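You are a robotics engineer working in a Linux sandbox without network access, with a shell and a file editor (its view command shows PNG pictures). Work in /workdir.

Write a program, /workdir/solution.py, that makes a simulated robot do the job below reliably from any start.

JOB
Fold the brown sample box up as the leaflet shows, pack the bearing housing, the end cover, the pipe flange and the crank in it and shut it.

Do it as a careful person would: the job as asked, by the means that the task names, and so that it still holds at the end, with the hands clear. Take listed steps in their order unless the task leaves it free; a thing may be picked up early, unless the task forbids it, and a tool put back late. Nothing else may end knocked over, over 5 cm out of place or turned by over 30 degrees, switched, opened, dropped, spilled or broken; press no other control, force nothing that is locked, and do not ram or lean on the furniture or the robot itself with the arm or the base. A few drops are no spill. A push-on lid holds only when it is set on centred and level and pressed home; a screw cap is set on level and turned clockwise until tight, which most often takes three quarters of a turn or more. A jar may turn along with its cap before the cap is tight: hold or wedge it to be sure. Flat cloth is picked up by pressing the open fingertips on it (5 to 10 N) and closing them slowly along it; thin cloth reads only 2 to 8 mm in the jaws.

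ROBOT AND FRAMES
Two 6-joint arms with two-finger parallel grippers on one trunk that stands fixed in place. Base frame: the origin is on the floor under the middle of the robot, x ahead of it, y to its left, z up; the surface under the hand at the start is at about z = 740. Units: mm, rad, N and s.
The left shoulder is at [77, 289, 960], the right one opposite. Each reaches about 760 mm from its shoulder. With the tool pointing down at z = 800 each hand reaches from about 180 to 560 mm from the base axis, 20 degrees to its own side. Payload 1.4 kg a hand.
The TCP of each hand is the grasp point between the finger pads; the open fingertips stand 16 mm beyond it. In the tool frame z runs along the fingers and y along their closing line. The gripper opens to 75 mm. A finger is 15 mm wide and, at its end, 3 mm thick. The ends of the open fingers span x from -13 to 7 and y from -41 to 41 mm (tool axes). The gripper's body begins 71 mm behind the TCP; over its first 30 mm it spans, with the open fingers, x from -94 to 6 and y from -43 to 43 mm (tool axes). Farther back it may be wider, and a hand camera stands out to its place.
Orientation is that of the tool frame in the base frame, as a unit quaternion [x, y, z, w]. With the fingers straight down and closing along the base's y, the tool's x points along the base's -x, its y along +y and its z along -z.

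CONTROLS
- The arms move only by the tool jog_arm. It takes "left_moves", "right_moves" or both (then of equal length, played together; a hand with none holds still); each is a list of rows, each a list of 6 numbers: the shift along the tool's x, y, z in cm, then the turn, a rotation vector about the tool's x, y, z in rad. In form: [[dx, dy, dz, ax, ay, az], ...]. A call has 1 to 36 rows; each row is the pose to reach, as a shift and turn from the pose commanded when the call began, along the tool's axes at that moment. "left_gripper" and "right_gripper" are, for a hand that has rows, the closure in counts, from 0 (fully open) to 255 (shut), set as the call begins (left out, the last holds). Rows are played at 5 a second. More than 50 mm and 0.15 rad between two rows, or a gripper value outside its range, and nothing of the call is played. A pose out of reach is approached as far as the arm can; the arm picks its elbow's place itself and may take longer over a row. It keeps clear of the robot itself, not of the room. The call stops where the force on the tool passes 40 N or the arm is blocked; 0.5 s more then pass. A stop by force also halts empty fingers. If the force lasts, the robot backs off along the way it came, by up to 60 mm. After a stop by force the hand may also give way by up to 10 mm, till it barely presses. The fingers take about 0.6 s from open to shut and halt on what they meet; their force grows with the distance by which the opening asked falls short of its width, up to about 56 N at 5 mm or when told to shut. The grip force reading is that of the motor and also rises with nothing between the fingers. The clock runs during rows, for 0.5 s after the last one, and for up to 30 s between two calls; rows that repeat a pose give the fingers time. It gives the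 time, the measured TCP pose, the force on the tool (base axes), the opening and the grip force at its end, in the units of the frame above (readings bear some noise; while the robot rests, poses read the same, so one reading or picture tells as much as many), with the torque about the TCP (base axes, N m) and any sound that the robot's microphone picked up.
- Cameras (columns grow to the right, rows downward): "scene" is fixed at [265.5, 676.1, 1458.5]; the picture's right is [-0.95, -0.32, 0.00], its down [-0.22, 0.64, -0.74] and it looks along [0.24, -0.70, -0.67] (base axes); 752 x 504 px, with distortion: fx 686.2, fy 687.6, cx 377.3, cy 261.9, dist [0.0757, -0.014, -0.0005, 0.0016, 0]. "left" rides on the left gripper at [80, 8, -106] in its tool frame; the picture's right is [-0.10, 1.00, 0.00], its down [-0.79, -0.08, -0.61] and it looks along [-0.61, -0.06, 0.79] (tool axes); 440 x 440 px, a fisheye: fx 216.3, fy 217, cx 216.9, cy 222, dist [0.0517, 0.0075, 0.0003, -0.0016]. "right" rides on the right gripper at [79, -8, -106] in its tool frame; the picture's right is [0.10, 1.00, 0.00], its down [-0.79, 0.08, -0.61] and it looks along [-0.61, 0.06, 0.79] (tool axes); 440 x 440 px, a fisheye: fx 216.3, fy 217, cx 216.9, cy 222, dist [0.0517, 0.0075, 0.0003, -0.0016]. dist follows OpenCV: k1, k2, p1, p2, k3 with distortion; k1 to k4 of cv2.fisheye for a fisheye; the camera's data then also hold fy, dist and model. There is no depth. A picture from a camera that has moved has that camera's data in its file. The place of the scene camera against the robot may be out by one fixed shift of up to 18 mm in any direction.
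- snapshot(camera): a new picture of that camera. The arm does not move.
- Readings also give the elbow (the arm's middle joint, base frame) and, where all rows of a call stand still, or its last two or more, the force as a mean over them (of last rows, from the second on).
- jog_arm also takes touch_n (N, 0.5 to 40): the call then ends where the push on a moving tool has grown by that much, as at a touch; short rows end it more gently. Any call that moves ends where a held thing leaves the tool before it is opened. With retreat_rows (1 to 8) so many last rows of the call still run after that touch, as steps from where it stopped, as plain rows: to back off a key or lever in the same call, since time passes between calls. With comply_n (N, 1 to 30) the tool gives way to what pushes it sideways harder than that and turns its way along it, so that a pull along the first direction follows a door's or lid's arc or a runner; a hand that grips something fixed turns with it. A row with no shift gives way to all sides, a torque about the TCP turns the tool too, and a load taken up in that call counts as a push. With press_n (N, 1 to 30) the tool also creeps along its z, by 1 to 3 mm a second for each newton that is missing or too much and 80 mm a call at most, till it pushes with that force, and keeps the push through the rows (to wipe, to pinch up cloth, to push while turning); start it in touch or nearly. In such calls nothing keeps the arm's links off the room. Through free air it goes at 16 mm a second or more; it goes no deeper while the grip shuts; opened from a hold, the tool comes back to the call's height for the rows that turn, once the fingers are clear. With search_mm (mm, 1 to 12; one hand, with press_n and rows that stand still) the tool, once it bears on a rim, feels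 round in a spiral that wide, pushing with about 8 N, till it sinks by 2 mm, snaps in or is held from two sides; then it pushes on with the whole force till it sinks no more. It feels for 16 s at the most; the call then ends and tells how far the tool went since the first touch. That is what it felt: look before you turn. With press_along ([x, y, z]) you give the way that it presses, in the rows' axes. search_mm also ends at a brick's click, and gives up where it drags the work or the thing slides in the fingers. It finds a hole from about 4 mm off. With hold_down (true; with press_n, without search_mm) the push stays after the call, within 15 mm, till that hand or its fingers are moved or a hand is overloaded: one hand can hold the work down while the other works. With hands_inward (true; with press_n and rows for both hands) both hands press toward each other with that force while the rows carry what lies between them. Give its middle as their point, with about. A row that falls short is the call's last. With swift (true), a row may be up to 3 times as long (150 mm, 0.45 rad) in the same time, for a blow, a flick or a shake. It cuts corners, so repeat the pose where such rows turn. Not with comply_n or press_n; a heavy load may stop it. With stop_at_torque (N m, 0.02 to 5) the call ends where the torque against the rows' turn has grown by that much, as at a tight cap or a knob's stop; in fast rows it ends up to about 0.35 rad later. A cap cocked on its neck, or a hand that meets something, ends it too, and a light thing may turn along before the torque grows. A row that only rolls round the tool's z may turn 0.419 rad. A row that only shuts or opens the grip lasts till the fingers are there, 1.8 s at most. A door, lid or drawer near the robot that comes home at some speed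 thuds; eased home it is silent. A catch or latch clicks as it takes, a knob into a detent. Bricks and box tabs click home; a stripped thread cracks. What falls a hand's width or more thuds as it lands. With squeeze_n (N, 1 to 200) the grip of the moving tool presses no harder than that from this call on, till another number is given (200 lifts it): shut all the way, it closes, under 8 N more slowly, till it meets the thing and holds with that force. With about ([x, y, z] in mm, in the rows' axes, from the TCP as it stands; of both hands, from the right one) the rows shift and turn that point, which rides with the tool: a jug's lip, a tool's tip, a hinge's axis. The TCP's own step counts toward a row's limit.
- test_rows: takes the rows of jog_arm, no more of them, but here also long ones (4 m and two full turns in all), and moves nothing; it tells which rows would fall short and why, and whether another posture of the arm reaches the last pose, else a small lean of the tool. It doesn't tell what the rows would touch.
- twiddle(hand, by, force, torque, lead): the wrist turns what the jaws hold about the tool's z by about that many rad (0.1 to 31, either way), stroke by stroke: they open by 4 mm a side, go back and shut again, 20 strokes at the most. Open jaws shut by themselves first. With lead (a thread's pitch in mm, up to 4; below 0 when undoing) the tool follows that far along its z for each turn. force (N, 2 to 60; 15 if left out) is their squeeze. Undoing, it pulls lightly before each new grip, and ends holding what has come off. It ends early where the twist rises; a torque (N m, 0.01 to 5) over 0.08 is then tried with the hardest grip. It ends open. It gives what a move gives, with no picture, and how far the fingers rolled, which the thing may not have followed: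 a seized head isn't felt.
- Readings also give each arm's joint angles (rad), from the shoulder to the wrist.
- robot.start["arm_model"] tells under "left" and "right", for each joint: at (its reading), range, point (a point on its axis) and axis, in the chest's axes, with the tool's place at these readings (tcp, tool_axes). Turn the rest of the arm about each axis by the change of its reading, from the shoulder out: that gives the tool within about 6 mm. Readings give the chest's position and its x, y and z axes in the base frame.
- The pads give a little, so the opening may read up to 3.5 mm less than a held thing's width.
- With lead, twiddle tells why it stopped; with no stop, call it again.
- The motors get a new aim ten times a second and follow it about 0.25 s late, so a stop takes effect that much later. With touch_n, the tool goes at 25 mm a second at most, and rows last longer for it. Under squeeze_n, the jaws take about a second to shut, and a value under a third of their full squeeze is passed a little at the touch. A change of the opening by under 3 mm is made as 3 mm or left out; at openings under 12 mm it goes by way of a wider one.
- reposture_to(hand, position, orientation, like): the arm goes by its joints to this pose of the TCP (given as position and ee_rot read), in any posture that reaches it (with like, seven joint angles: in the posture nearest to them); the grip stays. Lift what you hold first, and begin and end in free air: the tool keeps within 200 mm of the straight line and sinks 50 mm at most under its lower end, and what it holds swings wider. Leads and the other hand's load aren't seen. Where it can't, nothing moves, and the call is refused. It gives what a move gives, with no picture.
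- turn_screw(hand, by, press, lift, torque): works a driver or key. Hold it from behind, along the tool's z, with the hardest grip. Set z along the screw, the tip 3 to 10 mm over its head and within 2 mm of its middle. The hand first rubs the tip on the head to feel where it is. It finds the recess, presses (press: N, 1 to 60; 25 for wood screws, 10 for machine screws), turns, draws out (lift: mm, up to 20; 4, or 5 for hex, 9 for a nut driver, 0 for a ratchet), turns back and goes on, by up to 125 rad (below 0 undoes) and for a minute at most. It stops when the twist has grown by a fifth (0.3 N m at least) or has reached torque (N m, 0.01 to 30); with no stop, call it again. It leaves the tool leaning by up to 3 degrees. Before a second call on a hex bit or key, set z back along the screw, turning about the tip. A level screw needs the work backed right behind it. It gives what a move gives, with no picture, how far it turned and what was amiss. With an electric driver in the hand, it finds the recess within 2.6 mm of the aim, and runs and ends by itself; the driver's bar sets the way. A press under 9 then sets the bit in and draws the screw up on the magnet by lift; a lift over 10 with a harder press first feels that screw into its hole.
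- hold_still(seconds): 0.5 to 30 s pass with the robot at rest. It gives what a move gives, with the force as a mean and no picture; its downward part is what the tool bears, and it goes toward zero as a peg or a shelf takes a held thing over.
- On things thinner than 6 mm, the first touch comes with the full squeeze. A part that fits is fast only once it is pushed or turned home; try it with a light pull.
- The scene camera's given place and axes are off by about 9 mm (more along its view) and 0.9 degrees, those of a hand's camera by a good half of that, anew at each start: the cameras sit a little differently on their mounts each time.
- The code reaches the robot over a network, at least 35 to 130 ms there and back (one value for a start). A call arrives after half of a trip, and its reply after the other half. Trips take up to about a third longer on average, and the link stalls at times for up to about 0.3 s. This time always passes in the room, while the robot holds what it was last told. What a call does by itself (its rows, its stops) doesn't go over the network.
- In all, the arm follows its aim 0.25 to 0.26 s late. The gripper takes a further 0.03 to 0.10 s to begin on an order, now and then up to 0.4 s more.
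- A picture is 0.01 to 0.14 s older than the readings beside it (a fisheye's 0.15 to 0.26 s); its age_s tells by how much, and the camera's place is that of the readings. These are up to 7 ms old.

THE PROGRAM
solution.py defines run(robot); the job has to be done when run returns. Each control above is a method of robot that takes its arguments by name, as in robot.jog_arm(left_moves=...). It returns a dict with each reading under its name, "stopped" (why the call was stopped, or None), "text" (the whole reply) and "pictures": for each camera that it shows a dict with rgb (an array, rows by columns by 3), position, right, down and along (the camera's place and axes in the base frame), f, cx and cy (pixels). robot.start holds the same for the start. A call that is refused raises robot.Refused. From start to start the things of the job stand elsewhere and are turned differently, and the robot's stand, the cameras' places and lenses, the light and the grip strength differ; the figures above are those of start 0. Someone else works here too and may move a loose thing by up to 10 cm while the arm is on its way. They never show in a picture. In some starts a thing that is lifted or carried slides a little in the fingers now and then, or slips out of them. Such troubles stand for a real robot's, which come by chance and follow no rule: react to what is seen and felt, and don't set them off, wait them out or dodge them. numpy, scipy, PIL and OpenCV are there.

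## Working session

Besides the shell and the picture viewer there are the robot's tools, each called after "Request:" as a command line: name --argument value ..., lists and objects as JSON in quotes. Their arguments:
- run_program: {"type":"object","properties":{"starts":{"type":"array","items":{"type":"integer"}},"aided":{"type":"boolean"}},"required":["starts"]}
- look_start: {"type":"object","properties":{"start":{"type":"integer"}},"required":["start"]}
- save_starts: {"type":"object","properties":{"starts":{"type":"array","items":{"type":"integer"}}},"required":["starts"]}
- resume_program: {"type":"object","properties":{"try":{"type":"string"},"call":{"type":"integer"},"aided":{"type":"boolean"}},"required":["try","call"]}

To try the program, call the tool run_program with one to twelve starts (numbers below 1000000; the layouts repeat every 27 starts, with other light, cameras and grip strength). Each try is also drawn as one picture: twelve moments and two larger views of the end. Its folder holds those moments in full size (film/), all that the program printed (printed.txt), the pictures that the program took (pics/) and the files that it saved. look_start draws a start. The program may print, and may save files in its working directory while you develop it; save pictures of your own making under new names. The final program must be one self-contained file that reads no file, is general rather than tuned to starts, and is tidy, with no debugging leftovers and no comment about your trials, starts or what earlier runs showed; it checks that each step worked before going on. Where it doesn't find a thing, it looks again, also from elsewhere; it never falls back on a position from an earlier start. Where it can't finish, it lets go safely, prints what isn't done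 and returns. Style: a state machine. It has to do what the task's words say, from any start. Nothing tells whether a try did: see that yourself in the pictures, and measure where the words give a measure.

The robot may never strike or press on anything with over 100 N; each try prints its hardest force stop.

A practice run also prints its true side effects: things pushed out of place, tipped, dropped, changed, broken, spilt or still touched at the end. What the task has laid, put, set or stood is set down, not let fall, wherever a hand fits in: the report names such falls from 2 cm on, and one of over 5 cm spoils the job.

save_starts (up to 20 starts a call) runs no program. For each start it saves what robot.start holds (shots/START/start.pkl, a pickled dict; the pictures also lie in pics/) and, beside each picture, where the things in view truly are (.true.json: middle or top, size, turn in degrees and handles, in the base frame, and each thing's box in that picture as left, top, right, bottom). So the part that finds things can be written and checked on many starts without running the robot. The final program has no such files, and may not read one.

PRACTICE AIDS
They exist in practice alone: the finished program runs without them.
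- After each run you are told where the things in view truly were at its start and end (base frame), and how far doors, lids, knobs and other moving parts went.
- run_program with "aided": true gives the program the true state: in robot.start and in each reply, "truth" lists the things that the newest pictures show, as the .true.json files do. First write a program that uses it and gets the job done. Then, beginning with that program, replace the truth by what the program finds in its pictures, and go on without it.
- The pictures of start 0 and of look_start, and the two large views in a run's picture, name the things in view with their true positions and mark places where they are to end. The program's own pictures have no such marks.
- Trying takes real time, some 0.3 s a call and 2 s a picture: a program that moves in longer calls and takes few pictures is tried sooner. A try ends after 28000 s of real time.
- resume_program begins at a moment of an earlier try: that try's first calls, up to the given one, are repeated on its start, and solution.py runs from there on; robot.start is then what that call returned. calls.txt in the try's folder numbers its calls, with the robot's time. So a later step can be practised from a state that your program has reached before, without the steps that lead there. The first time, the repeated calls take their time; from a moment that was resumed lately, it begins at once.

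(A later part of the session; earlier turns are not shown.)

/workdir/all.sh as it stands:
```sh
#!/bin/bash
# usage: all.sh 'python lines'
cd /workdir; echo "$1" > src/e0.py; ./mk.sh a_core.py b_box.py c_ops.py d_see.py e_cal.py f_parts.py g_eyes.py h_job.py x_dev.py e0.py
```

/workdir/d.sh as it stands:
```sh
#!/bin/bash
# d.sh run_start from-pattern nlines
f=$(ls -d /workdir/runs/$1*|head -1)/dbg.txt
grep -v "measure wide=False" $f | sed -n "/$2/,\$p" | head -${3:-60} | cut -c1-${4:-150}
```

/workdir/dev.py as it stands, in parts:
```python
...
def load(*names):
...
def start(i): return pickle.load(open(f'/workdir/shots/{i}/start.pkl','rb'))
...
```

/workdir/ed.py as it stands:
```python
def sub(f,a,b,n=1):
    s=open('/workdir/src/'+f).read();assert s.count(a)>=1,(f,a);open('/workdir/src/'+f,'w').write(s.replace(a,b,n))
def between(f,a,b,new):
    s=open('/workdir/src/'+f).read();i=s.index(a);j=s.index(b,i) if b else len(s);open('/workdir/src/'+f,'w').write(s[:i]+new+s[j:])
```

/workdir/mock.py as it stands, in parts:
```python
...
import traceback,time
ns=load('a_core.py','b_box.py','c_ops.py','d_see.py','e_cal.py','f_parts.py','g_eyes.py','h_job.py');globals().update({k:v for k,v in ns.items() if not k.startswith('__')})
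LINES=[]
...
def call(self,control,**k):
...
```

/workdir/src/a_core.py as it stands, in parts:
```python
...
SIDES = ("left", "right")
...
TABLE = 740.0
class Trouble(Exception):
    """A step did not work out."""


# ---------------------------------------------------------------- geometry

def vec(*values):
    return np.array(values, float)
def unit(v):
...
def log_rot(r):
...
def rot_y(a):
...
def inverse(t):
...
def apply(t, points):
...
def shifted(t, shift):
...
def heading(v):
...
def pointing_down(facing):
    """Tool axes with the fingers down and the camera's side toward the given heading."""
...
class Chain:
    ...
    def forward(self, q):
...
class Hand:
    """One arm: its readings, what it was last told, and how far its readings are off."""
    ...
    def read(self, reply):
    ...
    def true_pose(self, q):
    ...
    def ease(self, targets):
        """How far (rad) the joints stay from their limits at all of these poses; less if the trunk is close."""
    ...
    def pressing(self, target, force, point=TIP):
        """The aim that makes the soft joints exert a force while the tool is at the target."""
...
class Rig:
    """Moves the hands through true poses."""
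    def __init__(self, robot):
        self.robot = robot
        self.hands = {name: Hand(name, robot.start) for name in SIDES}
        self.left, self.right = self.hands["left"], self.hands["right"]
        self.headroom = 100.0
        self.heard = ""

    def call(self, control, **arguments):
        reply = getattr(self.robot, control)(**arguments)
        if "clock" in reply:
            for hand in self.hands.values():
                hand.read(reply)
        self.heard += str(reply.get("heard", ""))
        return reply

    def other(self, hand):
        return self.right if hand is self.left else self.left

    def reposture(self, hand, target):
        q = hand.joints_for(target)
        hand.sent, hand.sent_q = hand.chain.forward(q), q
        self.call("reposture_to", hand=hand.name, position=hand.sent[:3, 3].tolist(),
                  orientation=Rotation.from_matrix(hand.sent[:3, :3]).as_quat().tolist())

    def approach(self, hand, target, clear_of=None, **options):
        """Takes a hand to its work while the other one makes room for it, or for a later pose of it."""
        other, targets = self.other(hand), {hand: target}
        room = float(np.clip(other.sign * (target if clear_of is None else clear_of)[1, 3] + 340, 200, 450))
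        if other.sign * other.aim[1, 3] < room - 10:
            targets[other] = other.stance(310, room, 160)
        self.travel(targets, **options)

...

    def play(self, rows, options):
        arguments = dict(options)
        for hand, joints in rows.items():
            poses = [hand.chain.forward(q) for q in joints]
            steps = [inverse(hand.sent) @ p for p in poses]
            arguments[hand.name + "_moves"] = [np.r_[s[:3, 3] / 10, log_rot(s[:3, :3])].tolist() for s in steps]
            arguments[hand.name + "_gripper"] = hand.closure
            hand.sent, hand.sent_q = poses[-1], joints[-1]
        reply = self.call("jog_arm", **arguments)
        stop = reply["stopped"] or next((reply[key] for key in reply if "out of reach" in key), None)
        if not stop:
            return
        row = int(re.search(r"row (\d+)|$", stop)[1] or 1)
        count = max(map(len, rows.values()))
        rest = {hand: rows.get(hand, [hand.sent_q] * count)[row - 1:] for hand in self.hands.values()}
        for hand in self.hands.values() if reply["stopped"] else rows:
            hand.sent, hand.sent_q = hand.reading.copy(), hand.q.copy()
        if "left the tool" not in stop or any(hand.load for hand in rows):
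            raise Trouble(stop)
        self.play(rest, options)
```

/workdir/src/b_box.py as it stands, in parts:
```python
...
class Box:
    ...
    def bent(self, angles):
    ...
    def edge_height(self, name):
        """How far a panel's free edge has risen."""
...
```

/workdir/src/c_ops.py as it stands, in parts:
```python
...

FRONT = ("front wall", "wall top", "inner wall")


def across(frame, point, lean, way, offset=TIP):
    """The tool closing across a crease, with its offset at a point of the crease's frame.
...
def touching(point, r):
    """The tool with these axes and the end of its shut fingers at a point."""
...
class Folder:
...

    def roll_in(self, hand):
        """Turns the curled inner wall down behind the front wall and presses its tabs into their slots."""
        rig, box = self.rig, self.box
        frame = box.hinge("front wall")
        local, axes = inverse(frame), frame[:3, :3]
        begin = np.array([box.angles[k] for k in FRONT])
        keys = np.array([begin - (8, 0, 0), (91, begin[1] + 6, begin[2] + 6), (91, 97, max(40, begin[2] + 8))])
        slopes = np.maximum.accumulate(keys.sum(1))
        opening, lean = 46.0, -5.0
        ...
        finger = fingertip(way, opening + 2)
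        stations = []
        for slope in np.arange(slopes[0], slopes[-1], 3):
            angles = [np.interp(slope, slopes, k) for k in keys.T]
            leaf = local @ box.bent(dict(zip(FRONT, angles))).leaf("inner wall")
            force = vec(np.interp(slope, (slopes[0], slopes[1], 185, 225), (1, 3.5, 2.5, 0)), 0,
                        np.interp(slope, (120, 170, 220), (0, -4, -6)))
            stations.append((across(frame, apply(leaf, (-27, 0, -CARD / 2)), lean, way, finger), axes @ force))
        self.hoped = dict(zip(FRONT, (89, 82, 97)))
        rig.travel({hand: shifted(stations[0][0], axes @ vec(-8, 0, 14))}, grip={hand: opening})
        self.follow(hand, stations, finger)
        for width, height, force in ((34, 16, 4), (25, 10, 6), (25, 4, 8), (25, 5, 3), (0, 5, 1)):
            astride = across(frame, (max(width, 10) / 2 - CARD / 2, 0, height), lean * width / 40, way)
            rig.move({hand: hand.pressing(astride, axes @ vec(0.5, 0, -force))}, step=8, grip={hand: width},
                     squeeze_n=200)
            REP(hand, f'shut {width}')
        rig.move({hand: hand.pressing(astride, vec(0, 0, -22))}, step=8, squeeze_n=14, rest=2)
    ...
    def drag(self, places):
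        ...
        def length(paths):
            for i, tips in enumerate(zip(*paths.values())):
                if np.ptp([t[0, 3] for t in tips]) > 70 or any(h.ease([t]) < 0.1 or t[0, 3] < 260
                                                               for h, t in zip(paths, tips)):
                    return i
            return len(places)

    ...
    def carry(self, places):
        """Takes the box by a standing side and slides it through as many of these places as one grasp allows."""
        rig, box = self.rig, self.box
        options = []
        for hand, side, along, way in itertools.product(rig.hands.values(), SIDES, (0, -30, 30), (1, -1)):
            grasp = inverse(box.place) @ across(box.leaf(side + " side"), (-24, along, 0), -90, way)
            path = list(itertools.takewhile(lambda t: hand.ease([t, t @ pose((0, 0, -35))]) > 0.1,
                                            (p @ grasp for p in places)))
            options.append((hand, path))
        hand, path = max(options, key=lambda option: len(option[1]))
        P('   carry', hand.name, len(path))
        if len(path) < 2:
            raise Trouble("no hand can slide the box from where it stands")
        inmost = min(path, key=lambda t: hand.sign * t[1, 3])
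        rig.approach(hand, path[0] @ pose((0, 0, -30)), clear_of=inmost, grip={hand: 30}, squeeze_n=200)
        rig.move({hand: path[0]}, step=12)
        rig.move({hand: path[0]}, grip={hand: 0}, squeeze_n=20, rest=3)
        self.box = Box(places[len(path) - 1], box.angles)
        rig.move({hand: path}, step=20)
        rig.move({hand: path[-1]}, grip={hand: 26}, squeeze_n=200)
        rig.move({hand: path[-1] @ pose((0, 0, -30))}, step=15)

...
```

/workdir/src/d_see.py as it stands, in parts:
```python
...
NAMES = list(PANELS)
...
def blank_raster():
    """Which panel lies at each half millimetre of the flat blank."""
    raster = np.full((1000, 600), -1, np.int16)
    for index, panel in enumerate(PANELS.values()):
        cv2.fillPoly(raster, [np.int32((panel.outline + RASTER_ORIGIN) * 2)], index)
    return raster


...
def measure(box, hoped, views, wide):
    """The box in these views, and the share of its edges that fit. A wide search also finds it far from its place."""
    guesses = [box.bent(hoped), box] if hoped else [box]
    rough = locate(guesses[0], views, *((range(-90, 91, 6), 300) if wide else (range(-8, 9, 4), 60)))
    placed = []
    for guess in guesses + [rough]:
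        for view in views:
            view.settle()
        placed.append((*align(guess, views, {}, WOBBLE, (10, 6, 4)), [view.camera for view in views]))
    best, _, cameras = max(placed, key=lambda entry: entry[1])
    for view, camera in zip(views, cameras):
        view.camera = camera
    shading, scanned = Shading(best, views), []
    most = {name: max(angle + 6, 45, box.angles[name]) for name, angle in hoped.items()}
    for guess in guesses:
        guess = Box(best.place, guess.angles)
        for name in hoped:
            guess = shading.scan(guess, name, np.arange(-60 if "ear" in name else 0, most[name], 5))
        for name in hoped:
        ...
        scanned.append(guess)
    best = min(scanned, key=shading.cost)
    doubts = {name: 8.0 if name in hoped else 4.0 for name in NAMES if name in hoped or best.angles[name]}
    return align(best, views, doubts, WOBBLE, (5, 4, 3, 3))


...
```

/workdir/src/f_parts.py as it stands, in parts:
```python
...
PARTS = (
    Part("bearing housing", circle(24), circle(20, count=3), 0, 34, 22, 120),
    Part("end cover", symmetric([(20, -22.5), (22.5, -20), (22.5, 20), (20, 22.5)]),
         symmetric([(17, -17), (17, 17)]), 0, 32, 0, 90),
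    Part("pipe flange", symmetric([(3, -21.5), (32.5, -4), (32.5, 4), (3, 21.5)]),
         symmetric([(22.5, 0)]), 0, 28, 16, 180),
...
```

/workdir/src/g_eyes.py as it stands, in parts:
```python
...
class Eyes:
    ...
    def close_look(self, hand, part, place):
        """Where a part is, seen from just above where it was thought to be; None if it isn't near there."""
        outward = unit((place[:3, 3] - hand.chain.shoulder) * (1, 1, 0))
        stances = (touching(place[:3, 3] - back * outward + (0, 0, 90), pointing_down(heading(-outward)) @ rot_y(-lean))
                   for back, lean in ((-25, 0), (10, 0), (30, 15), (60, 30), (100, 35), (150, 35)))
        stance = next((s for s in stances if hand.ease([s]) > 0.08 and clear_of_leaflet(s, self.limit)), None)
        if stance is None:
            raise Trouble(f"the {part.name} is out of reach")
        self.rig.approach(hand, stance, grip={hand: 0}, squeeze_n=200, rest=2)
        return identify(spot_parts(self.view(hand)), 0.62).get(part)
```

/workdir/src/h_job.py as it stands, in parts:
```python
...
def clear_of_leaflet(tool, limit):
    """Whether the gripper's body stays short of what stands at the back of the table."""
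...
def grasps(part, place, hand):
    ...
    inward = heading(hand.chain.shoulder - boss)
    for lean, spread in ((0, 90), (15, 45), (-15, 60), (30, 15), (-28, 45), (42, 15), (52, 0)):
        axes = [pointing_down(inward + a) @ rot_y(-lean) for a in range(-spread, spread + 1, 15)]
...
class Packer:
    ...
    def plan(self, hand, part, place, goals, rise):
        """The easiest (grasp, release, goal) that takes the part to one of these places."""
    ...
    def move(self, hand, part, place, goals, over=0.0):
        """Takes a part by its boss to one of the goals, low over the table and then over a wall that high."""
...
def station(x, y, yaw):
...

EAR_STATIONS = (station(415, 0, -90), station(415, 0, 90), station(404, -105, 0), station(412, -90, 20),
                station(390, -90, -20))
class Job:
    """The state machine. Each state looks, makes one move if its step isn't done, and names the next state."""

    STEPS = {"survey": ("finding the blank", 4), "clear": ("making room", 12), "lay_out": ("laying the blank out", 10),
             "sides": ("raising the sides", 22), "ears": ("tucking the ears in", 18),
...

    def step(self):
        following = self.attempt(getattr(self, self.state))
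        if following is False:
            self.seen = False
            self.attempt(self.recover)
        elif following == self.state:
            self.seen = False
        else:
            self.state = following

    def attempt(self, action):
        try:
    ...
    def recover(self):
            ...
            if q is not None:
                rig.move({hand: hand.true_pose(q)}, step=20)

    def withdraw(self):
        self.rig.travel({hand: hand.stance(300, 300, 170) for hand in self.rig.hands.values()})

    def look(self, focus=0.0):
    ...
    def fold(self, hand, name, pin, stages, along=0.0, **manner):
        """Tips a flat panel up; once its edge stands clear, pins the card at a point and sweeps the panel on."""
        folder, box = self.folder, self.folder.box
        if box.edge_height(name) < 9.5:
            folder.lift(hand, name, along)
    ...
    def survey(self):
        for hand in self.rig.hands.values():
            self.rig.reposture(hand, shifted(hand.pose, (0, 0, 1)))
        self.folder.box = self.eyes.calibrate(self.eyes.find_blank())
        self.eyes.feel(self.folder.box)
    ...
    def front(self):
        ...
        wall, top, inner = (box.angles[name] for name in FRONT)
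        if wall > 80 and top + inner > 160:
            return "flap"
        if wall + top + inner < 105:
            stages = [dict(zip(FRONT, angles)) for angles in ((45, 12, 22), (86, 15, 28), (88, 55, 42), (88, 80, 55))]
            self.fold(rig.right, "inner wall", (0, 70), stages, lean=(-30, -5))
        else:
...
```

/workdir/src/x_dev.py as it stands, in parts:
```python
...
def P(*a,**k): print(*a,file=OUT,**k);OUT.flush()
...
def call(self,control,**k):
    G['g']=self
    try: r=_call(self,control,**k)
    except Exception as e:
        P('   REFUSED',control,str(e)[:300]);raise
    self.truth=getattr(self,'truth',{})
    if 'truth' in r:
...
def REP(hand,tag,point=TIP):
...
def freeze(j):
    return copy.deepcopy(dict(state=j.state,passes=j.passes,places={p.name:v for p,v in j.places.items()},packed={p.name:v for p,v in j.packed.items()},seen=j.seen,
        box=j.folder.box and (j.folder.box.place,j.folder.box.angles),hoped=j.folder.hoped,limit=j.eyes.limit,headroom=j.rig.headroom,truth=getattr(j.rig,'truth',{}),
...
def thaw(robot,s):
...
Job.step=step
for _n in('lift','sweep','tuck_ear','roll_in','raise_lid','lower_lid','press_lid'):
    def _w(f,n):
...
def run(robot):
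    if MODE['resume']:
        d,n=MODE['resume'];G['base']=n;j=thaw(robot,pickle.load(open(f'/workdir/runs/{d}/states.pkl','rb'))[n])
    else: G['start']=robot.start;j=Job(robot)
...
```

View /workdir/v/m.png

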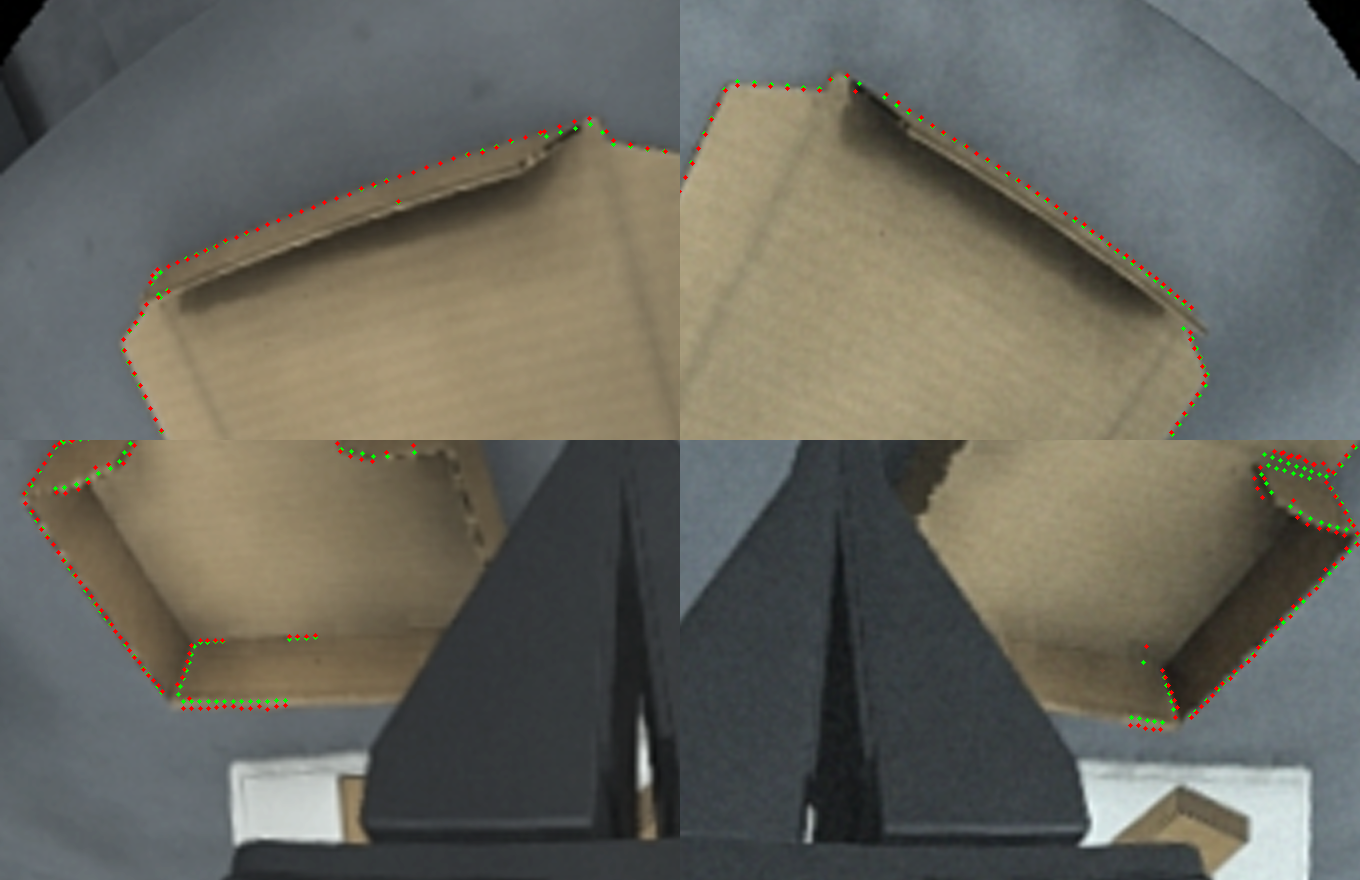

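```bash
cd /workdir && python3 - <<'EOF'
from ed import *
sub('d_see.py','''max(angle + 6, 45, box.angles[name])''','''max(angle + (8 if "ear" in name else 20), 45, box.angles[name])''')
sub('d_see.py','''    doubts = {name: 8.0 if name in hoped else 4.0 for name in NAMES if name in hoped or best.angles[name]}
''','''    doubts = {name: 3.0 for name in ("left side", "right side") if best.angles[name]} | dict.fromkeys(hoped, 8.0)
''')
# sync
between('a_core.py','    def call(self, control','    def other(self','''    def call(self, control, **arguments):
        """Uses a control and takes its readings. A stop makes the robot drop both hands' aims."""
        reply = getattr(self.robot, control)(**arguments)
        for hand in self.hands.values() if "clock" in reply else ():
            hand.read(reply)
        if reply.get("stopped"):
            self.drop_aims(self.hands.values())
            raise Stopped(reply["stopped"])
        return reply

    def drop_aims(self, hands):
        for hand in hands:
            hand.sent, hand.sent_q = hand.reading.copy(), hand.q.copy()
        self.adrift = True

''')
sub('a_core.py','''        self.heard = ""
''','''        self.adrift = False
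''')
sub('a_core.py','''    """A step did not work out."""
''','''    """A step did not work out."""


class Stopped(Trouble):
    """The robot ended a move by itself."""
''')
between('a_core.py','    def reposture(self','    def approach(self','''    def anchor(self):
        """Gives each hand an absolute aim in free air, from which the relative moves can be reckoned again."""
        for hand in self.hands.values():
            target = hand.chain.forward(hand.sent_q)
            self.call("reposture_to", hand=hand.name, position=target[:3, 3].tolist(),
                      orientation=Rotation.from_matrix(target[:3, :3]).as_quat().tolist())
            hand.sent = target
        self.adrift = False

''')
between('a_core.py','    def play(self',None,'''    def play(self, rows, options):
        """One call's worth of rows. Where card merely leaves the fingers, the hands take up their ways again."""
        arguments = dict(options)
        for hand, joints in rows.items():
            steps = [inverse(hand.sent) @ hand.chain.forward(q) for q in joints]
            arguments[hand.name + "_moves"] = [np.r_[s[:3, 3] / 10, log_rot(s[:3, :3])].tolist() for s in steps]
            arguments[hand.name + "_gripper"] = hand.closure
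        ways = {hand: [hand.sent_q] for hand in self.hands.values()} | rows
        try:
            reply = self.call("jog_arm", **arguments)
        except Stopped as stop:
            if "left the tool" not in str(stop) or any(hand.load for hand in rows):
                raise
            row = int(re.search(r"row (\\d+)|$", str(stop))[1] or 1)
            return self.move({h: [h.true_pose(q) for q in way[row - 1:] or way] for h, way in ways.items()}, 20, **options)
        short = next((reply[key] for key in reply if "out of reach" in key), None)
        if short:
            self.drop_aims(rows)
            raise Trouble(short)
        for hand, joints in rows.items():
            hand.sent, hand.sent_q = hand.chain.forward(joints[-1]), joints[-1]
''')
sub('h_job.py','''        for hand in self.rig.hands.values():
            self.rig.reposture(hand, shifted(hand.pose, (0, 0, 1)))
        self.folder.box''','''        self.rig.anchor()
        self.folder.box''')
between('h_job.py','    def step(self):','    def attempt(','''    def step(self):
        following = self.attempt(getattr(self, self.state))
        if following is False or self.rig.adrift:
            self.attempt(self.recover)
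        if following in (False, self.state):
            self.seen = False
        else:
            self.state = following

''')
sub('h_job.py','''                rig.move({hand: hand.true_pose(q)}, step=20)

''','''                rig.move({hand: hand.true_pose(q)}, step=20)
        if rig.adrift:
            rig.anchor()

''')
# seat ears, carry angle, drag reach
sub('c_ops.py','''    def roll_in(self, hand):''','''    def seat_ears(self, hand):
        """Presses the front ears down on the base, so that the wall's top can pass over them."""
        for side in SIDES:
            box = self.box.bent({side + " side": 90, side + " front ear": 86})
            leaf = box.leaf(side + " front ear")
            top = apply(leaf, (-24, 0, 0)) * (1, 1, 0) + (0, 0, TABLE + 37)
            targets = [touching(top, pointing_down(heading(leaf[:, 2]) + a)) for a in (0, 180, 30, -30, 150, -150)]
            target = max(targets, key=lambda t: min(hand.ease([t, shifted(t, (0, 0, 25))]), 0.15))
            self.rig.approach(hand, shifted(target, (0, 0, 20)), grip={hand: 0}, height=75)
            self.rig.move({hand: [target, hand.pressing(target, vec(0, 0, -5))]}, step=8, rest=2)
            REP(hand, 'seated')
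            self.rig.move({hand: [target, shifted(target, (0, 0, 25))]}, step=15)

    def roll_in(self, hand):''')
sub('c_ops.py','''            grasp = inverse(box.place) @ across(box.leaf(side + " side"), (-24, along, 0), -90, way)
''','''            wall = box.bent({side + " side": 91} if box.angles[side + " front ear"] > 45 else {}).leaf(side + " side")
            grasp = inverse(box.place) @ across(wall, (-24, along, 0), -90, way)
''')
sub('c_ops.py','''                if np.ptp([t[0, 3] for t in tips]) > 70 or any(h.ease([t]) < 0.1 or t[0, 3] < 260
                                                               for h, t in zip(paths, tips)):''','''                if np.ptp([t[0, 3] for t in tips]) > 70 or any(
                        h.ease([t, shifted(t, (0, 0, 25))]) < 0.06 or t[0, 3] < 260 for h, t in zip(paths, tips)):''')
sub('h_job.py','''            self.fold(rig.right, "inner wall"''','''            if box.edge_height("inner wall") > RAISED and wall < 20:
                folder.seat_ears(rig.right)
            self.fold(rig.right, "inner wall"''')
sub('h_job.py','''box.edge_height(name) < 9.5:''','''box.edge_height(name) <= RAISED:''')
sub('h_job.py','''EAR_STATIONS =''','''RAISED = 9.5                                        # how high an edge must stand for a finger to get behind it
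EAR_STATIONS =''')
sub('h_job.py','''        if wall > 80 and top + inner > 160:
            return "flap"''','''        if wall > 80 and top + inner > 160:
            folder.box = box.bent(LOCKED)
            return "flap"''')
sub('c_ops.py','''FRONT = ("front wall", "wall top", "inner wall")
''','''FRONT = ("front wall", "wall top", "inner wall")
LOCKED = dict(zip(FRONT + ("left front ear", "right front ear"), (89, 80, 99, 90, 90)))
''')
sub('c_ops.py','''self.hoped = dict(zip(FRONT, (89, 82, 97)))''','''self.hoped = {name: LOCKED[name] for name in FRONT}''')
sub('h_job.py','''"lay_out": ("laying the blank out", 10)''','''"lay_out": ("laying the blank out", 18)''')
sub('x_dev.py','''    except Exception as e:
        P('   REFUSED',control,str(e)[:300]);raise
''','''    except Stopped as e: err=e;r=G['reply']
    except Exception as e:
        P('   REFUSED',control,str(e)[:300]);raise
''')
sub('x_dev.py','''    G['g']=self
''','''    G['g']=self;err=None
''')
sub('x_dev.py','''    return r
Rig.call=call''','''    if err: raise err
    return r
Rig.call=call
_read=Hand.read
def _rd(self,reply): G['reply']=reply;_read(self,reply)
Hand.read=_rd''')
sub('x_dev.py',"'lift','sweep',","'lift','seat_ears','sweep',")
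EOF
grep -n "reposture\|heard" src/[a-h]_*.py mock.py | head; cat mock.py | head -70
```

```text
src/a_core.py:323:            self.call("reposture_to", hand=hand.name, position=target[:3, 3].tolist(),
from dev import *
from cam0 import truth
import traceback,time
ns=load('a_core.py','b_box.py','c_ops.py','d_see.py','e_cal.py','f_parts.py','g_eyes.py','h_job.py');globals().update({k:v for k,v in ns.items() if not k.startswith('__')})
LINES=[]
ns['MODE']={};ns['REP']=lambda *a,**k:None;ns['P']=lambda *a,**k:LINES.append(' '.join(map(str,a)));ns['print']=lambda *a:None
class Robot:
    class Refused(Exception): pass
def call(self,control,**k):
    self.n=getattr(self,'n',0)+1
    self.t=getattr(self,'t',0)+(0.5+0.2*max(len(k.get(h+'_moves',[])) for h in SIDES) if control=='jog_arm' else k.get('seconds',0.2))
    for h in self.hands.values():
        h.q=h.sent_q.copy();h.reading=h.sent.copy();h.width=75*(1-h.closure/255)
        if k.get('squeeze_n')==25: h.width=28
        elif h.load: h.width=28
        elif k.get('squeeze_n') in (8,13) or (h.closure==221): h.width=40
    return {'stopped':None}
Rig.call=call
DD={1:580}
def sim(i):
    T=truth(i);r=Robot();r.start=start(i);j=Job(r);t=T['brown sample box'];b0=Box(station(*t['centre'][:2],t['yaw']))
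    places={p:station(*T[p.name]['centre'][:2],T[p.name]['yaw']) for p in PARTS if p.name in T}
    e=j.eyes;e.view=lambda h:None
    def fb():
        for k in range(len(OUTLOOKS)): e.outlook(k)
        return b0
    e.find_blank=fb
    def cal(b):
        e.limit=DD.get(i,max(660,b.extent()[0]+25));side=float(np.clip(b.point(0,65)[1],-50,50))
        for h in j.rig.hands.values():
            for s in CALIBRATION_POSES:
                t=shifted(h.stance(*s),(0,side,0))
                if h.ease([t])>0.05: j.rig.approach(h,t,clear_of=h.stance(0,-90,0))
                else: LINES.append(f'skip {s}')
        return b
    e.calibrate=cal;ns['calibrate']=lambda *a:None
    ns['measure']=lambda box,hoped,views,wide:(box.bent(hoped),1)
    ns['spot_parts']=lambda v:[(0.9,p,pl) for p,pl in places.items()]
    mv=j.packer.move
    def move(h,p,*a):
        places[p]=mv(h,p,*a);return places[p]
    j.packer.move=move
    LINES.clear()
    try: j.run()
    except Exception: LINES.append(traceback.format_exc())
    tr=[l for l in LINES if not l.startswith('   ')]
    print(i,j.state,list(j.passes.values()),j.rig.n,round(j.rig.t),sorted(set(tr))[:4])
    if len(sys.argv)==2: print('\n'.join(LINES))
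for i in map(int,sys.argv[1:]): sim(i)
```

```bash
cd /workdir && python3 - <<'EOF'
s=open('mock.py').read()
s=s.replace("Rig.call=call\n","Rig.call=call\n_play=Rig.play\ndef play(self,rows,o):\n    _play(self,rows,o)\n    for h in self.hands.values(): h.q=h.sent_q.copy();h.reading=h.sent.copy()\nRig.play=play\n")
open('mock.py','w').write(s)
from ed import *
between('g_eyes.py','        outward = unit(','        if stance is None','''        outward = unit((place[:3, 3] - hand.chain.shoulder) * (1, 1, 0))
        stances = [touching(place[:3, 3] - back * outward + (0, 0, 90), pointing_down(heading(-outward)) @ rot_y(-lean))
                   for back, lean in ((-25, 0), (10, 0), (30, 15), (60, 30), (100, 35), (150, 35))]
        stances += [touching(place[:3, 3] + (beyond, 0, 90), pointing_down(facing * hand.sign))
                    for beyond in (0, 40, 80, 120) for facing in (180, 135, 225, 100, 260)]
        stance = next((s for s in stances if hand.ease([s]) > 0.08 and clear_of_leaflet(s, self.limit)), None)
''')
EOF
cat > t_cover.py <<'EOF'
from dev import *
ns=load('a_core.py','b_box.py','c_ops.py','d_see.py','e_cal.py','f_parts.py','g_eyes.py','h_job.py');globals().update({k:v for k,v in ns.items() if not k.startswith('__')})
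class R: start=start(0)
j=Job(R);j.eyes.limit=800;h=j.rig.left;j.rig.approach=lambda *a,**k:None;j.eyes.view=lambda h:None;ns['spot_parts']=lambda v:[]
goals=[station(440,430,y) for y in range(0,360,45)]
xs=range(140,781,40)
print('     '+' '.join(f'{x:3d}' for x in xs))
for y in range(-40,641,60):
    row=[]
    for x in xs:
        pl=station(x,y,0);s=''
        try: j.eyes.close_look(h,PARTS[0],pl);s+='L'
        except Trouble: s+='.'
        try: g=j.packer.plan(h,PARTS[0],pl,goals,38)[0];s+=f'{np.degrees(np.arccos(-g[2,2])):2.0f}'
        except Trouble: s+='..'
        row.append(s)
    print(f'{y:4d} '+' '.join(row))
EOF
time python3 t_cover.py
```

```text
     140 180 220 260 300 340 380 420 460 500 540 580 620 660 700 740 780
 -40 L.. L.. L15 L 0 L 0 L 0 L 0 L 0 L 0 L30 L30 L42 L42 L52 L.. L.. ...
  20 L.. L.. L15 L 0 L 0 L 0 L 0 L 0 L 0 L 0 L30 L30 L42 L42 L52 L.. L..
  80 L.. L.. L15 L 0 L 0 L 0 L 0 L 0 L 0 L 0 L15 L30 L30 L42 L52 L.. L..
 140 L.. L.. L15 L 0 L 0 L 0 L 0 L 0 L 0 L 0 L 0 L15 L30 L42 L42 L52 L..
 200 L.. L.. L15 L 0 L 0 L 0 L 0 L 0 L 0 L 0 L 0 L15 L30 L30 L42 L52 L..
 260 L.. L.. L15 L 0 L 0 L 0 L 0 L 0 L 0 L 0 L 0 L 0 L30 L30 L42 L52 L..
 320 L.. L.. L15 L 0 L 0 L 0 L 0 L 0 L 0 L 0 L 0 L 0 L30 L30 L42 L52 L..
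 380 L.. L.. L15 L 0 L 0 L 0 L 0 L 0 L 0 L 0 L 0 L 0 L30 L30 L42 L52 L..
 440 L.. L.. L15 L 0 L 0 L 0 L 0 L 0 L 0 L 0 L 0 L15 L30 L30 L42 L52 L..
 500 L.. L.. L15 L 0 L 0 L 0 L 0 L 0 L 0 L 0 L 0 L30 L30 L42 L52 L.. L..
 560 L.. L.. L15 L 0 L 0 L 0 L 0 L 0 L 0 L 0 L15 L30 L30 L42 L52 L.. L..
 620 L.. L.. L15 L 0 L 0 L 0 L 0 L 0 L 0 L15 L30 L30 L42 L52 L.. L.. ...
real	0m41.068s
user	0m41.193s
sys	0m0.044s
```

```bash
cd /workdir && python3 - <<'EOF'
from ed import *
sub('h_job.py','''    for lean, spread in ((0, 90), (15, 45), (-15, 60), (30, 15), (-28, 45), (42, 15), (52, 0)):''','''    for lean, spread in ((0, 90), (15, 45), (-15, 75), (30, 15), (-26, 90), (42, 15), (52, 0), (-35, 90)):''')
EOF
sed -i 's/xs=range(140,781,40)/xs=range(150,241,10)/; s/station(440,430,y)/station(int(sys.argv[1]),410,y)/; s/range(-40,641,60)/range(20,561,90)/' t_cover.py; python3 t_cover.py 380; python3 t_cover.py 320
```

```text
     150 160 170 180 190 200 210 220 230 240
  20 L.. L.. L.. L35 L35 L26 L15 L15 L 0 L 0
 110 L.. L.. L.. L35 L35 L26 L26 L15 L 0 L 0
 200 L.. L.. L.. L35 L35 L26 L15 L15 L 0 L 0
 290 L.. L.. L.. L35 L35 L26 L15 L15 L 0 L 0
 380 L.. L.. L.. L35 L35 L26 L15 L15 L 0 L 0
 470 L.. L.. L.. L35 L35 L26 L15 L15 L 0 L 0
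 560 L.. L.. L.. L35 L35 L26 L15 L15 L 0 L 0
     150 160 170 180 190 200 210 220 230 240
  20 L.. L.. L.. L35 L35 L26 L15 L15 L 0 L 0
 110 L.. L.. L.. L35 L35 L26 L26 L15 L 0 L 0
 200 L.. L.. L.. L35 L35 L26 L15 L15 L 0 L 0
 290 L.. L.. L.. L35 L35 L26 L15 L15 L 0 L 0
 380 L.. L.. L.. L35 L35 L26 L15 L15 L 0 L 0
 470 L.. L.. L.. L35 L35 L26 L15 L15 L 0 L 0
 560 L.. L.. L.. L35 L35 L26 L15 L15 L 0 L 0
```

```bash
cd /workdir && python3 - <<'EOF'
from ed import *
sub('x_dev.py','''        d,n=MODE['resume'];G['base']=n;j=thaw(robot,pickle.load(open(f'/workdir/runs/{d}/states.pkl','rb'))[n])''','''        q=np.array(robot.start['left_joint angles']+robot.start['right_joint angles']);q=q[[0,1,3,4,5,6,7,8,10,11,12,13]]
        C=[(np.abs(np.r_[s['hands']['left']['q'],s['hands']['right']['q']]-q).max()+1e-3*abs(s.get('clock',robot.start['clock'])-robot.start['clock']),d,n,s) for d,n in MODE['resume'] for s in [pickle.load(open(f'/workdir/runs/{d}/states.pkl','rb'))[n]]]
        e,d,n,s=min(C,key=lambda c:c[0]);P('resume',d,n,round(e,3));G['base']=n;j=thaw(robot,s)''')
sub('x_dev.py',"dict(state=j.state,","dict(clock=getattr(j.rig,'last',{}).get('clock',0),state=j.state,")
EOF
python3 -c "
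from dev import *
print(start(0)['arm_model']['left']['axis'])"
python3 mock.py 3 11 && ./all.sh "MODE.update(resume=[('061_start3',485),('061_start0',359)],stop=lambda j:(G['base']==359 and j.state=='flap') or sum(j.passes.values())>75 or j.passes['front']>9)"
```

```text
[[0.0, 0.0, -1.0], [0.5313, 0.8472, 0.0], [0.0, 0.0, 0.0], [0.5313, 0.8472, 0.0], [0.5313, 0.8472, 0.0], [0.8472, -0.5313, -0.0024], [-0.0003, -0.005, 1.0]]
3 None [1, 5, 2, 5, 6, 5, 3, 7, 2, 6, 3] 404 764 []
11 None [1, 5, 2, 5, 5, 6, 3, 7, 2, 6, 3] 404 789 []
```

Request:
resume_program --try "061_start3" --call 485 --aided true

```text
start 3: the program ran to its end; ended at 1037 s after 114 calls; force stops 0; side effects: none; picture: runs/062_start3/film.png
truly, at the start (base frame, mm): brown sample box middle [411.0, -25.0, 741.0], turned -83.0 degrees; bearing housing middle [277.0, 190.0, 751.0], turned -87.0 degrees; brown sample box inside top [413.0, -25.0, 743.0], turned -83.0 degrees; end cover middle [433.0, 278.0, 751.0], turned 3.0 degrees; pipe flange middle [459.0, -294.0, 752.0], turned -11.0 degrees; crank middle [296.0, -242.0, 751.0], turned 163.0 degrees; brown sample box right front ear middle [330.0, -153.0, 741.0], turned to 0.0 degrees (shut 90.0, open 0.0); brown sample box wall top middle [293.0, -40.0, 741.0], turned to 0.0 degrees (shut 90.0, open 0.0); brown sample box inner wall middle [271.0, -43.0, 741.0], turned to 0.0 degrees (shut 90.0, open 0.0); brown sample box front wall middle [316.0, -38.0, 741.0], turned to -0.0 degrees (shut 90.0, open 0.0); brown sample box right side middle [426.0, -140.0, 741.0], turned to 0.0 degrees (shut 90.0, open 0.0); brown sample box left front ear middle [299.0, 77.0, 741.0], turned to 0.0 degrees (shut 90.0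, open 0.0); brown sample box left side middle [396.0, 90.0, 741.0], turned to 0.0 degrees (shut 90.0, open 0.0); brown sample box right back ear middle [521.0, -127.0, 741.0], turned to 0.0 degrees (shut 90.0, open 0.0); brown sample box back wall middle [507.0, -12.0, 741.0], turned to -0.0 degrees (shut 90.0, open 0.0); brown sample box left back ear middle [491.0, 102.0, 741.0], turned to 0.0 degrees (shut 90.0, open 0.0)
truly, at the end (base frame, mm): brown sample box middle [547.0, -20.0, 741.0], turned 80.0 degrees; bearing housing middle [389.0, 380.0, 751.0], turned -13.0 degrees; brown sample box inside top [546.0, -20.0, 743.0], turned 80.0 degrees; end cover middle [486.0, 379.0, 751.0], turned -42.0 degrees; pipe flange middle [479.0, -394.0, 752.0], turned 93.0 degrees; crank middle [379.0, -394.0, 751.0], turned -137.0 degrees; brown sample box right lid wing middle [387.0, 112.0, 785.0], turned to 53.5 degrees (shut 90.0, open 0.0); brown sample box left lid wing middle [350.0, -86.0, 784.0], turned to 51.6 degrees (shut 90.0, open 0.0); brown sample box lid flap middle [307.0, 24.0, 806.0], turned to 102.0 degrees (shut 90.0, open 0.0); brown sample box left back ear middle [461.0, -80.0, 761.0], turned to 87.4 degrees (shut 90.0, open 0.0); brown sample box lid middle [368.0, 13.0, 773.0], turned to -1.4 degrees (shut 90.0, open 0.0); brown sample box right back ear middle [490.0, 66.0, 761.0], turned to 92.3 degrees (shut 90.0, open 0.0); brown sample box left side middle [530.0, -115.0, 761.0], turned to 89.0 degrees (shut 90.0, open 0.0); brown sample box back wall middle [454.0, -3.0, 747.0], turned to 17.3 degrees (shut 90.0, open 0.0); brown sample box right side middle [565.0, 75.0, 761.0], turned to 90.1 degrees (shut 90.0, open 0.0); brown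 sample box wall top middle [620.0, -33.0, 781.0], turned to 79.8 degrees (shut 90.0, open 0.0)
truly, parts that move: brown sample box right front ear turns from 90 (shut) to 0 (open) degrees: 0 at the start, -78.8 to 152 on the way, 89.5 at the end; brown sample box wall top turns from 90 (shut) to 0 (open) degrees: 0 at the start, 0 to 97.6 on the way, 79.8 at the end; brown sample box inner wall turns from 90 (shut) to 0 (open) degrees: 0 at the start, 0 to 109.5 on the way, 98.9 at the end; brown sample box front wall turns from 90 (shut) to 0 (open) degrees: -0 at the start, -0.3 to 90.7 on the way, 89.3 at the end; brown sample box right side turns from 90 (shut) to 0 (open) degrees: 0 at the start, 0 to 160.6 on the way, 90.1 at the end; brown sample box left front ear turns from 90 (shut) to 0 (open) degrees: 0 at the start, -78.9 to 152.1 on the way, 89.5 at the end; brown sample box left side turns from 90 (shut) to 0 (open) degrees: 0 at the start, 0 to 160.8 on the way, 89 at the end; brown sample box right back ear turns from 90 (shut) to 0 (open) degrees: 0 at the start, -78.7 to 160.3 on the way, 92.3 at the end
back: no hand can slide the box from where it stands
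back: no hand can slide the box from where it stands
back: no hand can slide the box from where it stands
back: no hand can slide the box from where it stands
Not done: raising the back wall, packing the parts, shutting the lid
```

Request:
resume_program --try "061_start0" --call 359 --aided true

```text
start 0: the program ran to its end; ended at 714 s after 52 calls; force stops 1, the hardest at 40 N; side effects: none; picture: runs/063_start0/film.png
truly, at the start (base frame, mm): brown sample box middle [490.0, -25.0, 741.0], turned -12.0 degrees; bearing housing middle [252.0, 84.0, 751.0], turned -4.0 degrees; brown sample box inside top [491.0, -23.0, 743.0], turned -12.0 degrees; end cover middle [369.0, 235.0, 751.0], turned -147.0 degrees; pipe flange middle [335.0, -271.0, 752.0], turned 144.0 degrees; crank middle [207.0, -166.0, 751.0], turned 96.0 degrees; brown sample box left back ear middle [396.0, 92.0, 741.0], turned to 0.0 degrees (shut 90.0, open 0.0); brown sample box left front ear middle [357.0, -97.0, 741.0], turned to 0.0 degrees (shut 90.0, open 0.0); brown sample box left side middle [377.0, -2.0, 741.0], turned to 0.0 degrees (shut 90.0, open 0.0); brown sample box left lid wing middle [424.0, 182.0, 741.0], turned to 0.0 degrees (shut 90.0, open 0.0); brown sample box inner wall middle [462.0, -164.0, 741.0], turned to 0.0 degrees (shut 90.0, open 0.0); brown sample box wall top middle [466.0, -142.0, 741.0], turned to 0.0 degrees (shut 90.0, open 0.0); brown sample box front wall middle [471.0, -119.0, 741.0], turned to -0.0 degrees (shut 90.0, open 0.0); brown sample box back wall middle [510.0, 69.0, 741.0], turned to -0.0 degrees (shut 90.0, open 0.0); brown sample box lid middle [528.0, 158.0, 741.0], turned to 0.0 degrees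 (shut 90.0, open 0.0); brown sample box right front ear middle [584.0, -144.0, 741.0], turned to 0.0 degrees (shut 90.0, open 0.0)
truly, at the end (base frame, mm): brown sample box middle [372.0, -99.0, 741.0], turned -1.0 degrees; bearing housing middle [378.0, 389.0, 751.0], turned 56.0 degrees; brown sample box inside top [372.0, -98.0, 743.0], turned -1.0 degrees; end cover middle [479.0, 387.0, 751.0], turned -87.0 degrees; pipe flange middle [374.0, -385.0, 752.0], turned 173.0 degrees; crank middle [475.0, -383.0, 751.0], turned 141.0 degrees; brown sample box back wall middle [373.0, -3.0, 742.0], turned to 0.2 degrees (shut 90.0, open 0.0); brown sample box lid middle [374.0, 88.0, 742.0], turned to -0.2 degrees (shut 90.0, open 0.0); brown sample box left back ear middle [299.0, -25.0, 761.0], turned to 89.0 degrees (shut 90.0, open 0.0); brown sample box right back ear middle [447.0, -28.0, 761.0], turned to 93.2 degrees (shut 90.0, open 0.0); brown sample box wall top middle [371.0, -173.0, 781.0], turned to 78.6 degrees (shut 90.0, open 0.0); brown sample box front wall middle [371.0, -176.0, 761.0], turned to 89.4 degrees (shut 90.0, open 0.0); brown sample box inner wall middle [371.0, -169.0, 763.0], turned to 100.1 degrees (shut 90.0, open 0.0); brown sample box left lid wing middle [268.0, 92.0, 742.0], turned to 0.4 degrees (shut 90.0, open 0.0); brown sample box right lid wing middle [481.0, 89.0, 742.0], turned to 0.3 degrees (shut 90.0, open 0.0); brown sample box lid flap middle [376.0, 175.0, 742.0], turned to 0.0 degrees (shut 90.0, open 0.0)
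truly, parts that move: brown sample box left back ear turns from 90 (shut) to 0 (open) degrees: 0 at the start, -77.8 to 154.3 on the way, 89 at the end; brown sample box left front ear turns from 90 (shut) to 0 (open) degrees: 0 at the start, -77.9 to 151.1 on the way, 89.5 at the end; brown sample box left side turns from 90 (shut) to 0 (open) degrees: 0 at the start, 0 to 160.3 on the way, 90.4 at the end; brown sample box left lid wing turns from 90 (shut) to 0 (open) degrees: 0 at the start, 0 to 0.4 on the way, 0.4 at the end; brown sample box inner wall turns from 90 (shut) to 0 (open) degrees: 0 at the start, 0 to 106.8 on the way, 100.1 at the end; brown sample box wall top turns from 90 (shut) to 0 (open) degrees: 0 at the start, -0.6 to 96.9 on the way, 78.6 at the end; brown sample box front wall turns from 90 (shut) to 0 (open) degrees: -0 at the start, -0.7 to 90.7 on the way, 89.4 at the end; brown sample box back wall turns from 90 (shut) to 0 (open) degrees: -0 at the start, -0.1 to 6.3 on the way, 0.2 at the end
```

```bash
cd /workdir && ./d.sh 062_start3 resume 60; ./d.sh 063_start0 resume 40
```

```text
resume 061_start3 485 0.0
485 t=0 back #1
   > raise_lid left right wing
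      491 l gripped [ 96.7 213.3  13.8] F [-0.5  0.2 -1.4] w 2.9
   STOP 7 stopped in row 14 (left hand): the held thing left the tool; the commanded pose is now the measured one
      494 l pulled [ 95.1  48.2 126.4] F [-0.2 -0.3 -0.4] w 0.0
      495 l lowered [ 97.2 167.7  95. ] F [-0.3  0.1  0.5] w 0.0
504 t=885 back #2
    seen (547,-14,82.8) LS87 RS87 LF88 RF83 LB88 RB93 F81 T76 I95 B15 LW48 RW47 FL102
    true (546,-13,82.9) LS89 RS90 LF90 RF90 LB88 RB92 F89 T80 I99 B16 L-2 LW52 RW54 FL102
    OFF {'RF': -7, 'F': -8, 'RW': -7} [1.3 0.2]
   > raise_lid left right wing
      513 l gripped [ 96.7 202.4  50. ] F [-0.2  0.1  0.4] w 2.9
   STOP 29 stopped in row 11 (left hand): the held thing left the tool; the commanded pose is now the measured one
      516 l pulled [ 96.   55.3 127.9] F [-0.3 -0.  -0.2] w 0.0
      517 l lowered [ 96.2 175.1  89. ] F [-0.1 -0.1  0.5] w 0.0
526 t=927 back #3
    seen (546,-13,82.6) LS88 RS88 LF88 RF83 LB88 RB93 F81 T76 I95 B14 LW48 RW47 FL102
    true (545,-13,82.8) LS89 RS90 LF90 RF90 LB87 RB92 F89 T80 I99 B16 L-2 LW52 RW54 FL102
    OFF {'RF': -7, 'F': -8, 'RW': -7} [0.7 0.2]
   > raise_lid left right wing
      535 l gripped [ 97.7 204.   50.6] F [-0.7  0.1 -1. ] w 4.4
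   STOP 51 stopped in row 11 (left hand): the held thing left the tool; the commanded pose is now the measured one
      538 l pulled [ 94.8  56.8 129.7] F [-0.2 -0.1 -0.6] w 0.0
      539 l lowered [ 96.7 176.9  88.1] F [-0.1 -0.   0.3] w 0.0
548 t=968 back #4
    seen (550,-12,82.2) LS88 RS89 LF88 RF83 LB88 RB93 F81 T76 I95 B15 LW48 RW47 FL102
    true (545,-13,82.1) LS89 RS90 LF90 RF90 LB87 RB92 F89 T80 I99 B16 L-2 LW52 RW54 FL102
    OFF {'RF': -7, 'F': -8, 'RW': -7} [5.3 0.1]
   carry left 0
  TROUBLE back no hand can slide the box from where it stands
555 t=978 back #5
    seen (545,-15,81.8) LS89 RS89 LF88 RF83 LB88 RB93 F81 T76 I95 B15 LW48 RW47 FL102
    true (545,-13,82.1) LS89 RS90 LF90 RF90 LB87 RB92 F89 T80 I99 B16 L-2 LW52 RW54 FL102
    OFF {'RF': -7, 'F': -8, 'RW': -7} [1.2 0.3]
   > raise_lid left right wing
      564 l gripped [ 96.9 204.   51.3] F [-0.3  0.2  0. ] w 3.2
   STOP 80 stopped in row 11 (left hand): the held thing left the tool; the commanded pose is now the measured one
      567 l pulled [ 95.   55.6 128.1] F [ 0.   0.1 -0.3] w 0.0
      568 l lowered [ 97.6 176.1  87.9] F [-0.   0.   0.9] w 0.0
577 t=1015 back #6
    seen (554,-11,80.2) LS89 RS89 LF88 RF83 LB88 RB93 F81 T76 I95 B15 LW48 RW47 FL102
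    true (548,-12,80.0) LS89 RS90 LF90 RF90 LB87 RB92 F89 T80 I99 B17 LW52 RW54 FL102
    OFF {'RF': -7, 'F': -8, 'RW': -7} [6.2 0.1]
   carry left 0
  TROUBLE back no hand can slide the box from where it stands
584 t=1023 back #7
    seen (549,-13,79.9) LS89 RS90 LF88 RF83 LB88 RB93 F81 T76 I95 B15 LW48 RW47 FL102
    true (548,-12,80.0) LS89 RS90 LF90 RF90 LB87 RB92 F89 T80 I99 B17 LW52 RW54 FL102
    OFF {'RF': -7, 'F': -8, 'RW': -7} [1.6 0.2]
   carry left 0
  TROUBLE back no hand can slide the box from where it stands
591 t=1029 back #8
    seen (548,-14,79.9) LS90 RS91 LF88 RF83 LB88 RB93 F81 T76 I95 B15 LW48 RW47 FL102
    true (548,-12,80.0) LS89 RS90 LF90 RF90 LB87 RB92 F89 T80 I99 B17 LW52 RW54 FL102
    OFF {'RF': -7, 'F': -8, 'RW': -7} [1.5 0.1]
   carry left 0
  TROUBLE back no hand can slide the box from where it stands
END back [1, 5, 2, 5, 6, 6, 4, 11, 9, 0, 0] calls 114 clock 1037.2 real 1235
resume 061_start0 359 0.0
359 t=0 front #4
    seen (383,-102,0.1) LS82 RS86 LF87 RF81 LB87 RB93 I19
    true (383,-101,0.0) LS82 RS87 LF87 RF81 LB89 RB93 I18
   > seat_ears right
      364 r seated [-70.7 -75.2  37.1] F [-0.3 -0.  -4.1] w 0.0
      367 r seated [ 68.7 -78.4  35.6] F [ 0.3  0.5 -5.2] w 0.0
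   > sweep right inner wall
      381 r follow 68/68 extra 0.8 [  3.3 -51.8  20.7] F [-0.7 -1.1 -7.1] w 23.7
      382 r peak [88.  79.9 54.9] [  3.3 -51.8  20.7] F [-0.7 -1.1 -7.1] w 23.7
384 t=677 front #5
    seen (378,-103,-0.6) LS86 RS88 LF87 RF81 LB87 RB93 F52 T52 I20
    true (379,-102,-0.7) LS90 RS90 LF89 RF87 LB89 RB93 F50 T55 I24
    OFF {'RF': -6} [0.9 0.1]
   > roll_in right
      398 r follow 37/37 extra 2.7 [  2.2 -48.1  17.9] F [-0.4 -3.1 -8. ] w 45.9
      399 r shut 34 [  0.8 -60.6  15.9] F [-0.4 -0.3 -3.2] w 34.2
      400 r shut 25 [  1.9 -65.8  12.8] F [-0.3  0.3 -6.9] w 24.3
      401 r shut 25 [  1.7 -64.9   2.4] F [-0.4  0.  -6.1] w 24.6
      402 r shut 25 [  1.6 -64.6   3.6] F [-0.3 -0.1 -1.3] w 24.6
      403 r shut 0 [  1.7 -72.6   4.4] F [-0.2  0.2  0.1] w 8.4
      404 r pressed [  2.6 -74.5   1.2] F [ -0.3  -0.1 -19.1] w 9.0
408 t=712 front #6
    seen (378,-101,-1.0) LS89 RS89 LF87 RF81 LB87 RB93 F89 T91 I88
    true (379,-102,-0.7) LS90 RS90 LF90 RF90 LB89 RB93 F89 T79 I100
    OFF {'RF': -9, 'T': 13, 'I': -12} [1.  0.3]
    FIXED ['wall top', 'inner wall']
halted
END flap [1, 5, 7, 8, 7, 6, 1, 0, 0, 0, 0] calls 52 clock 713.9 real 796
```

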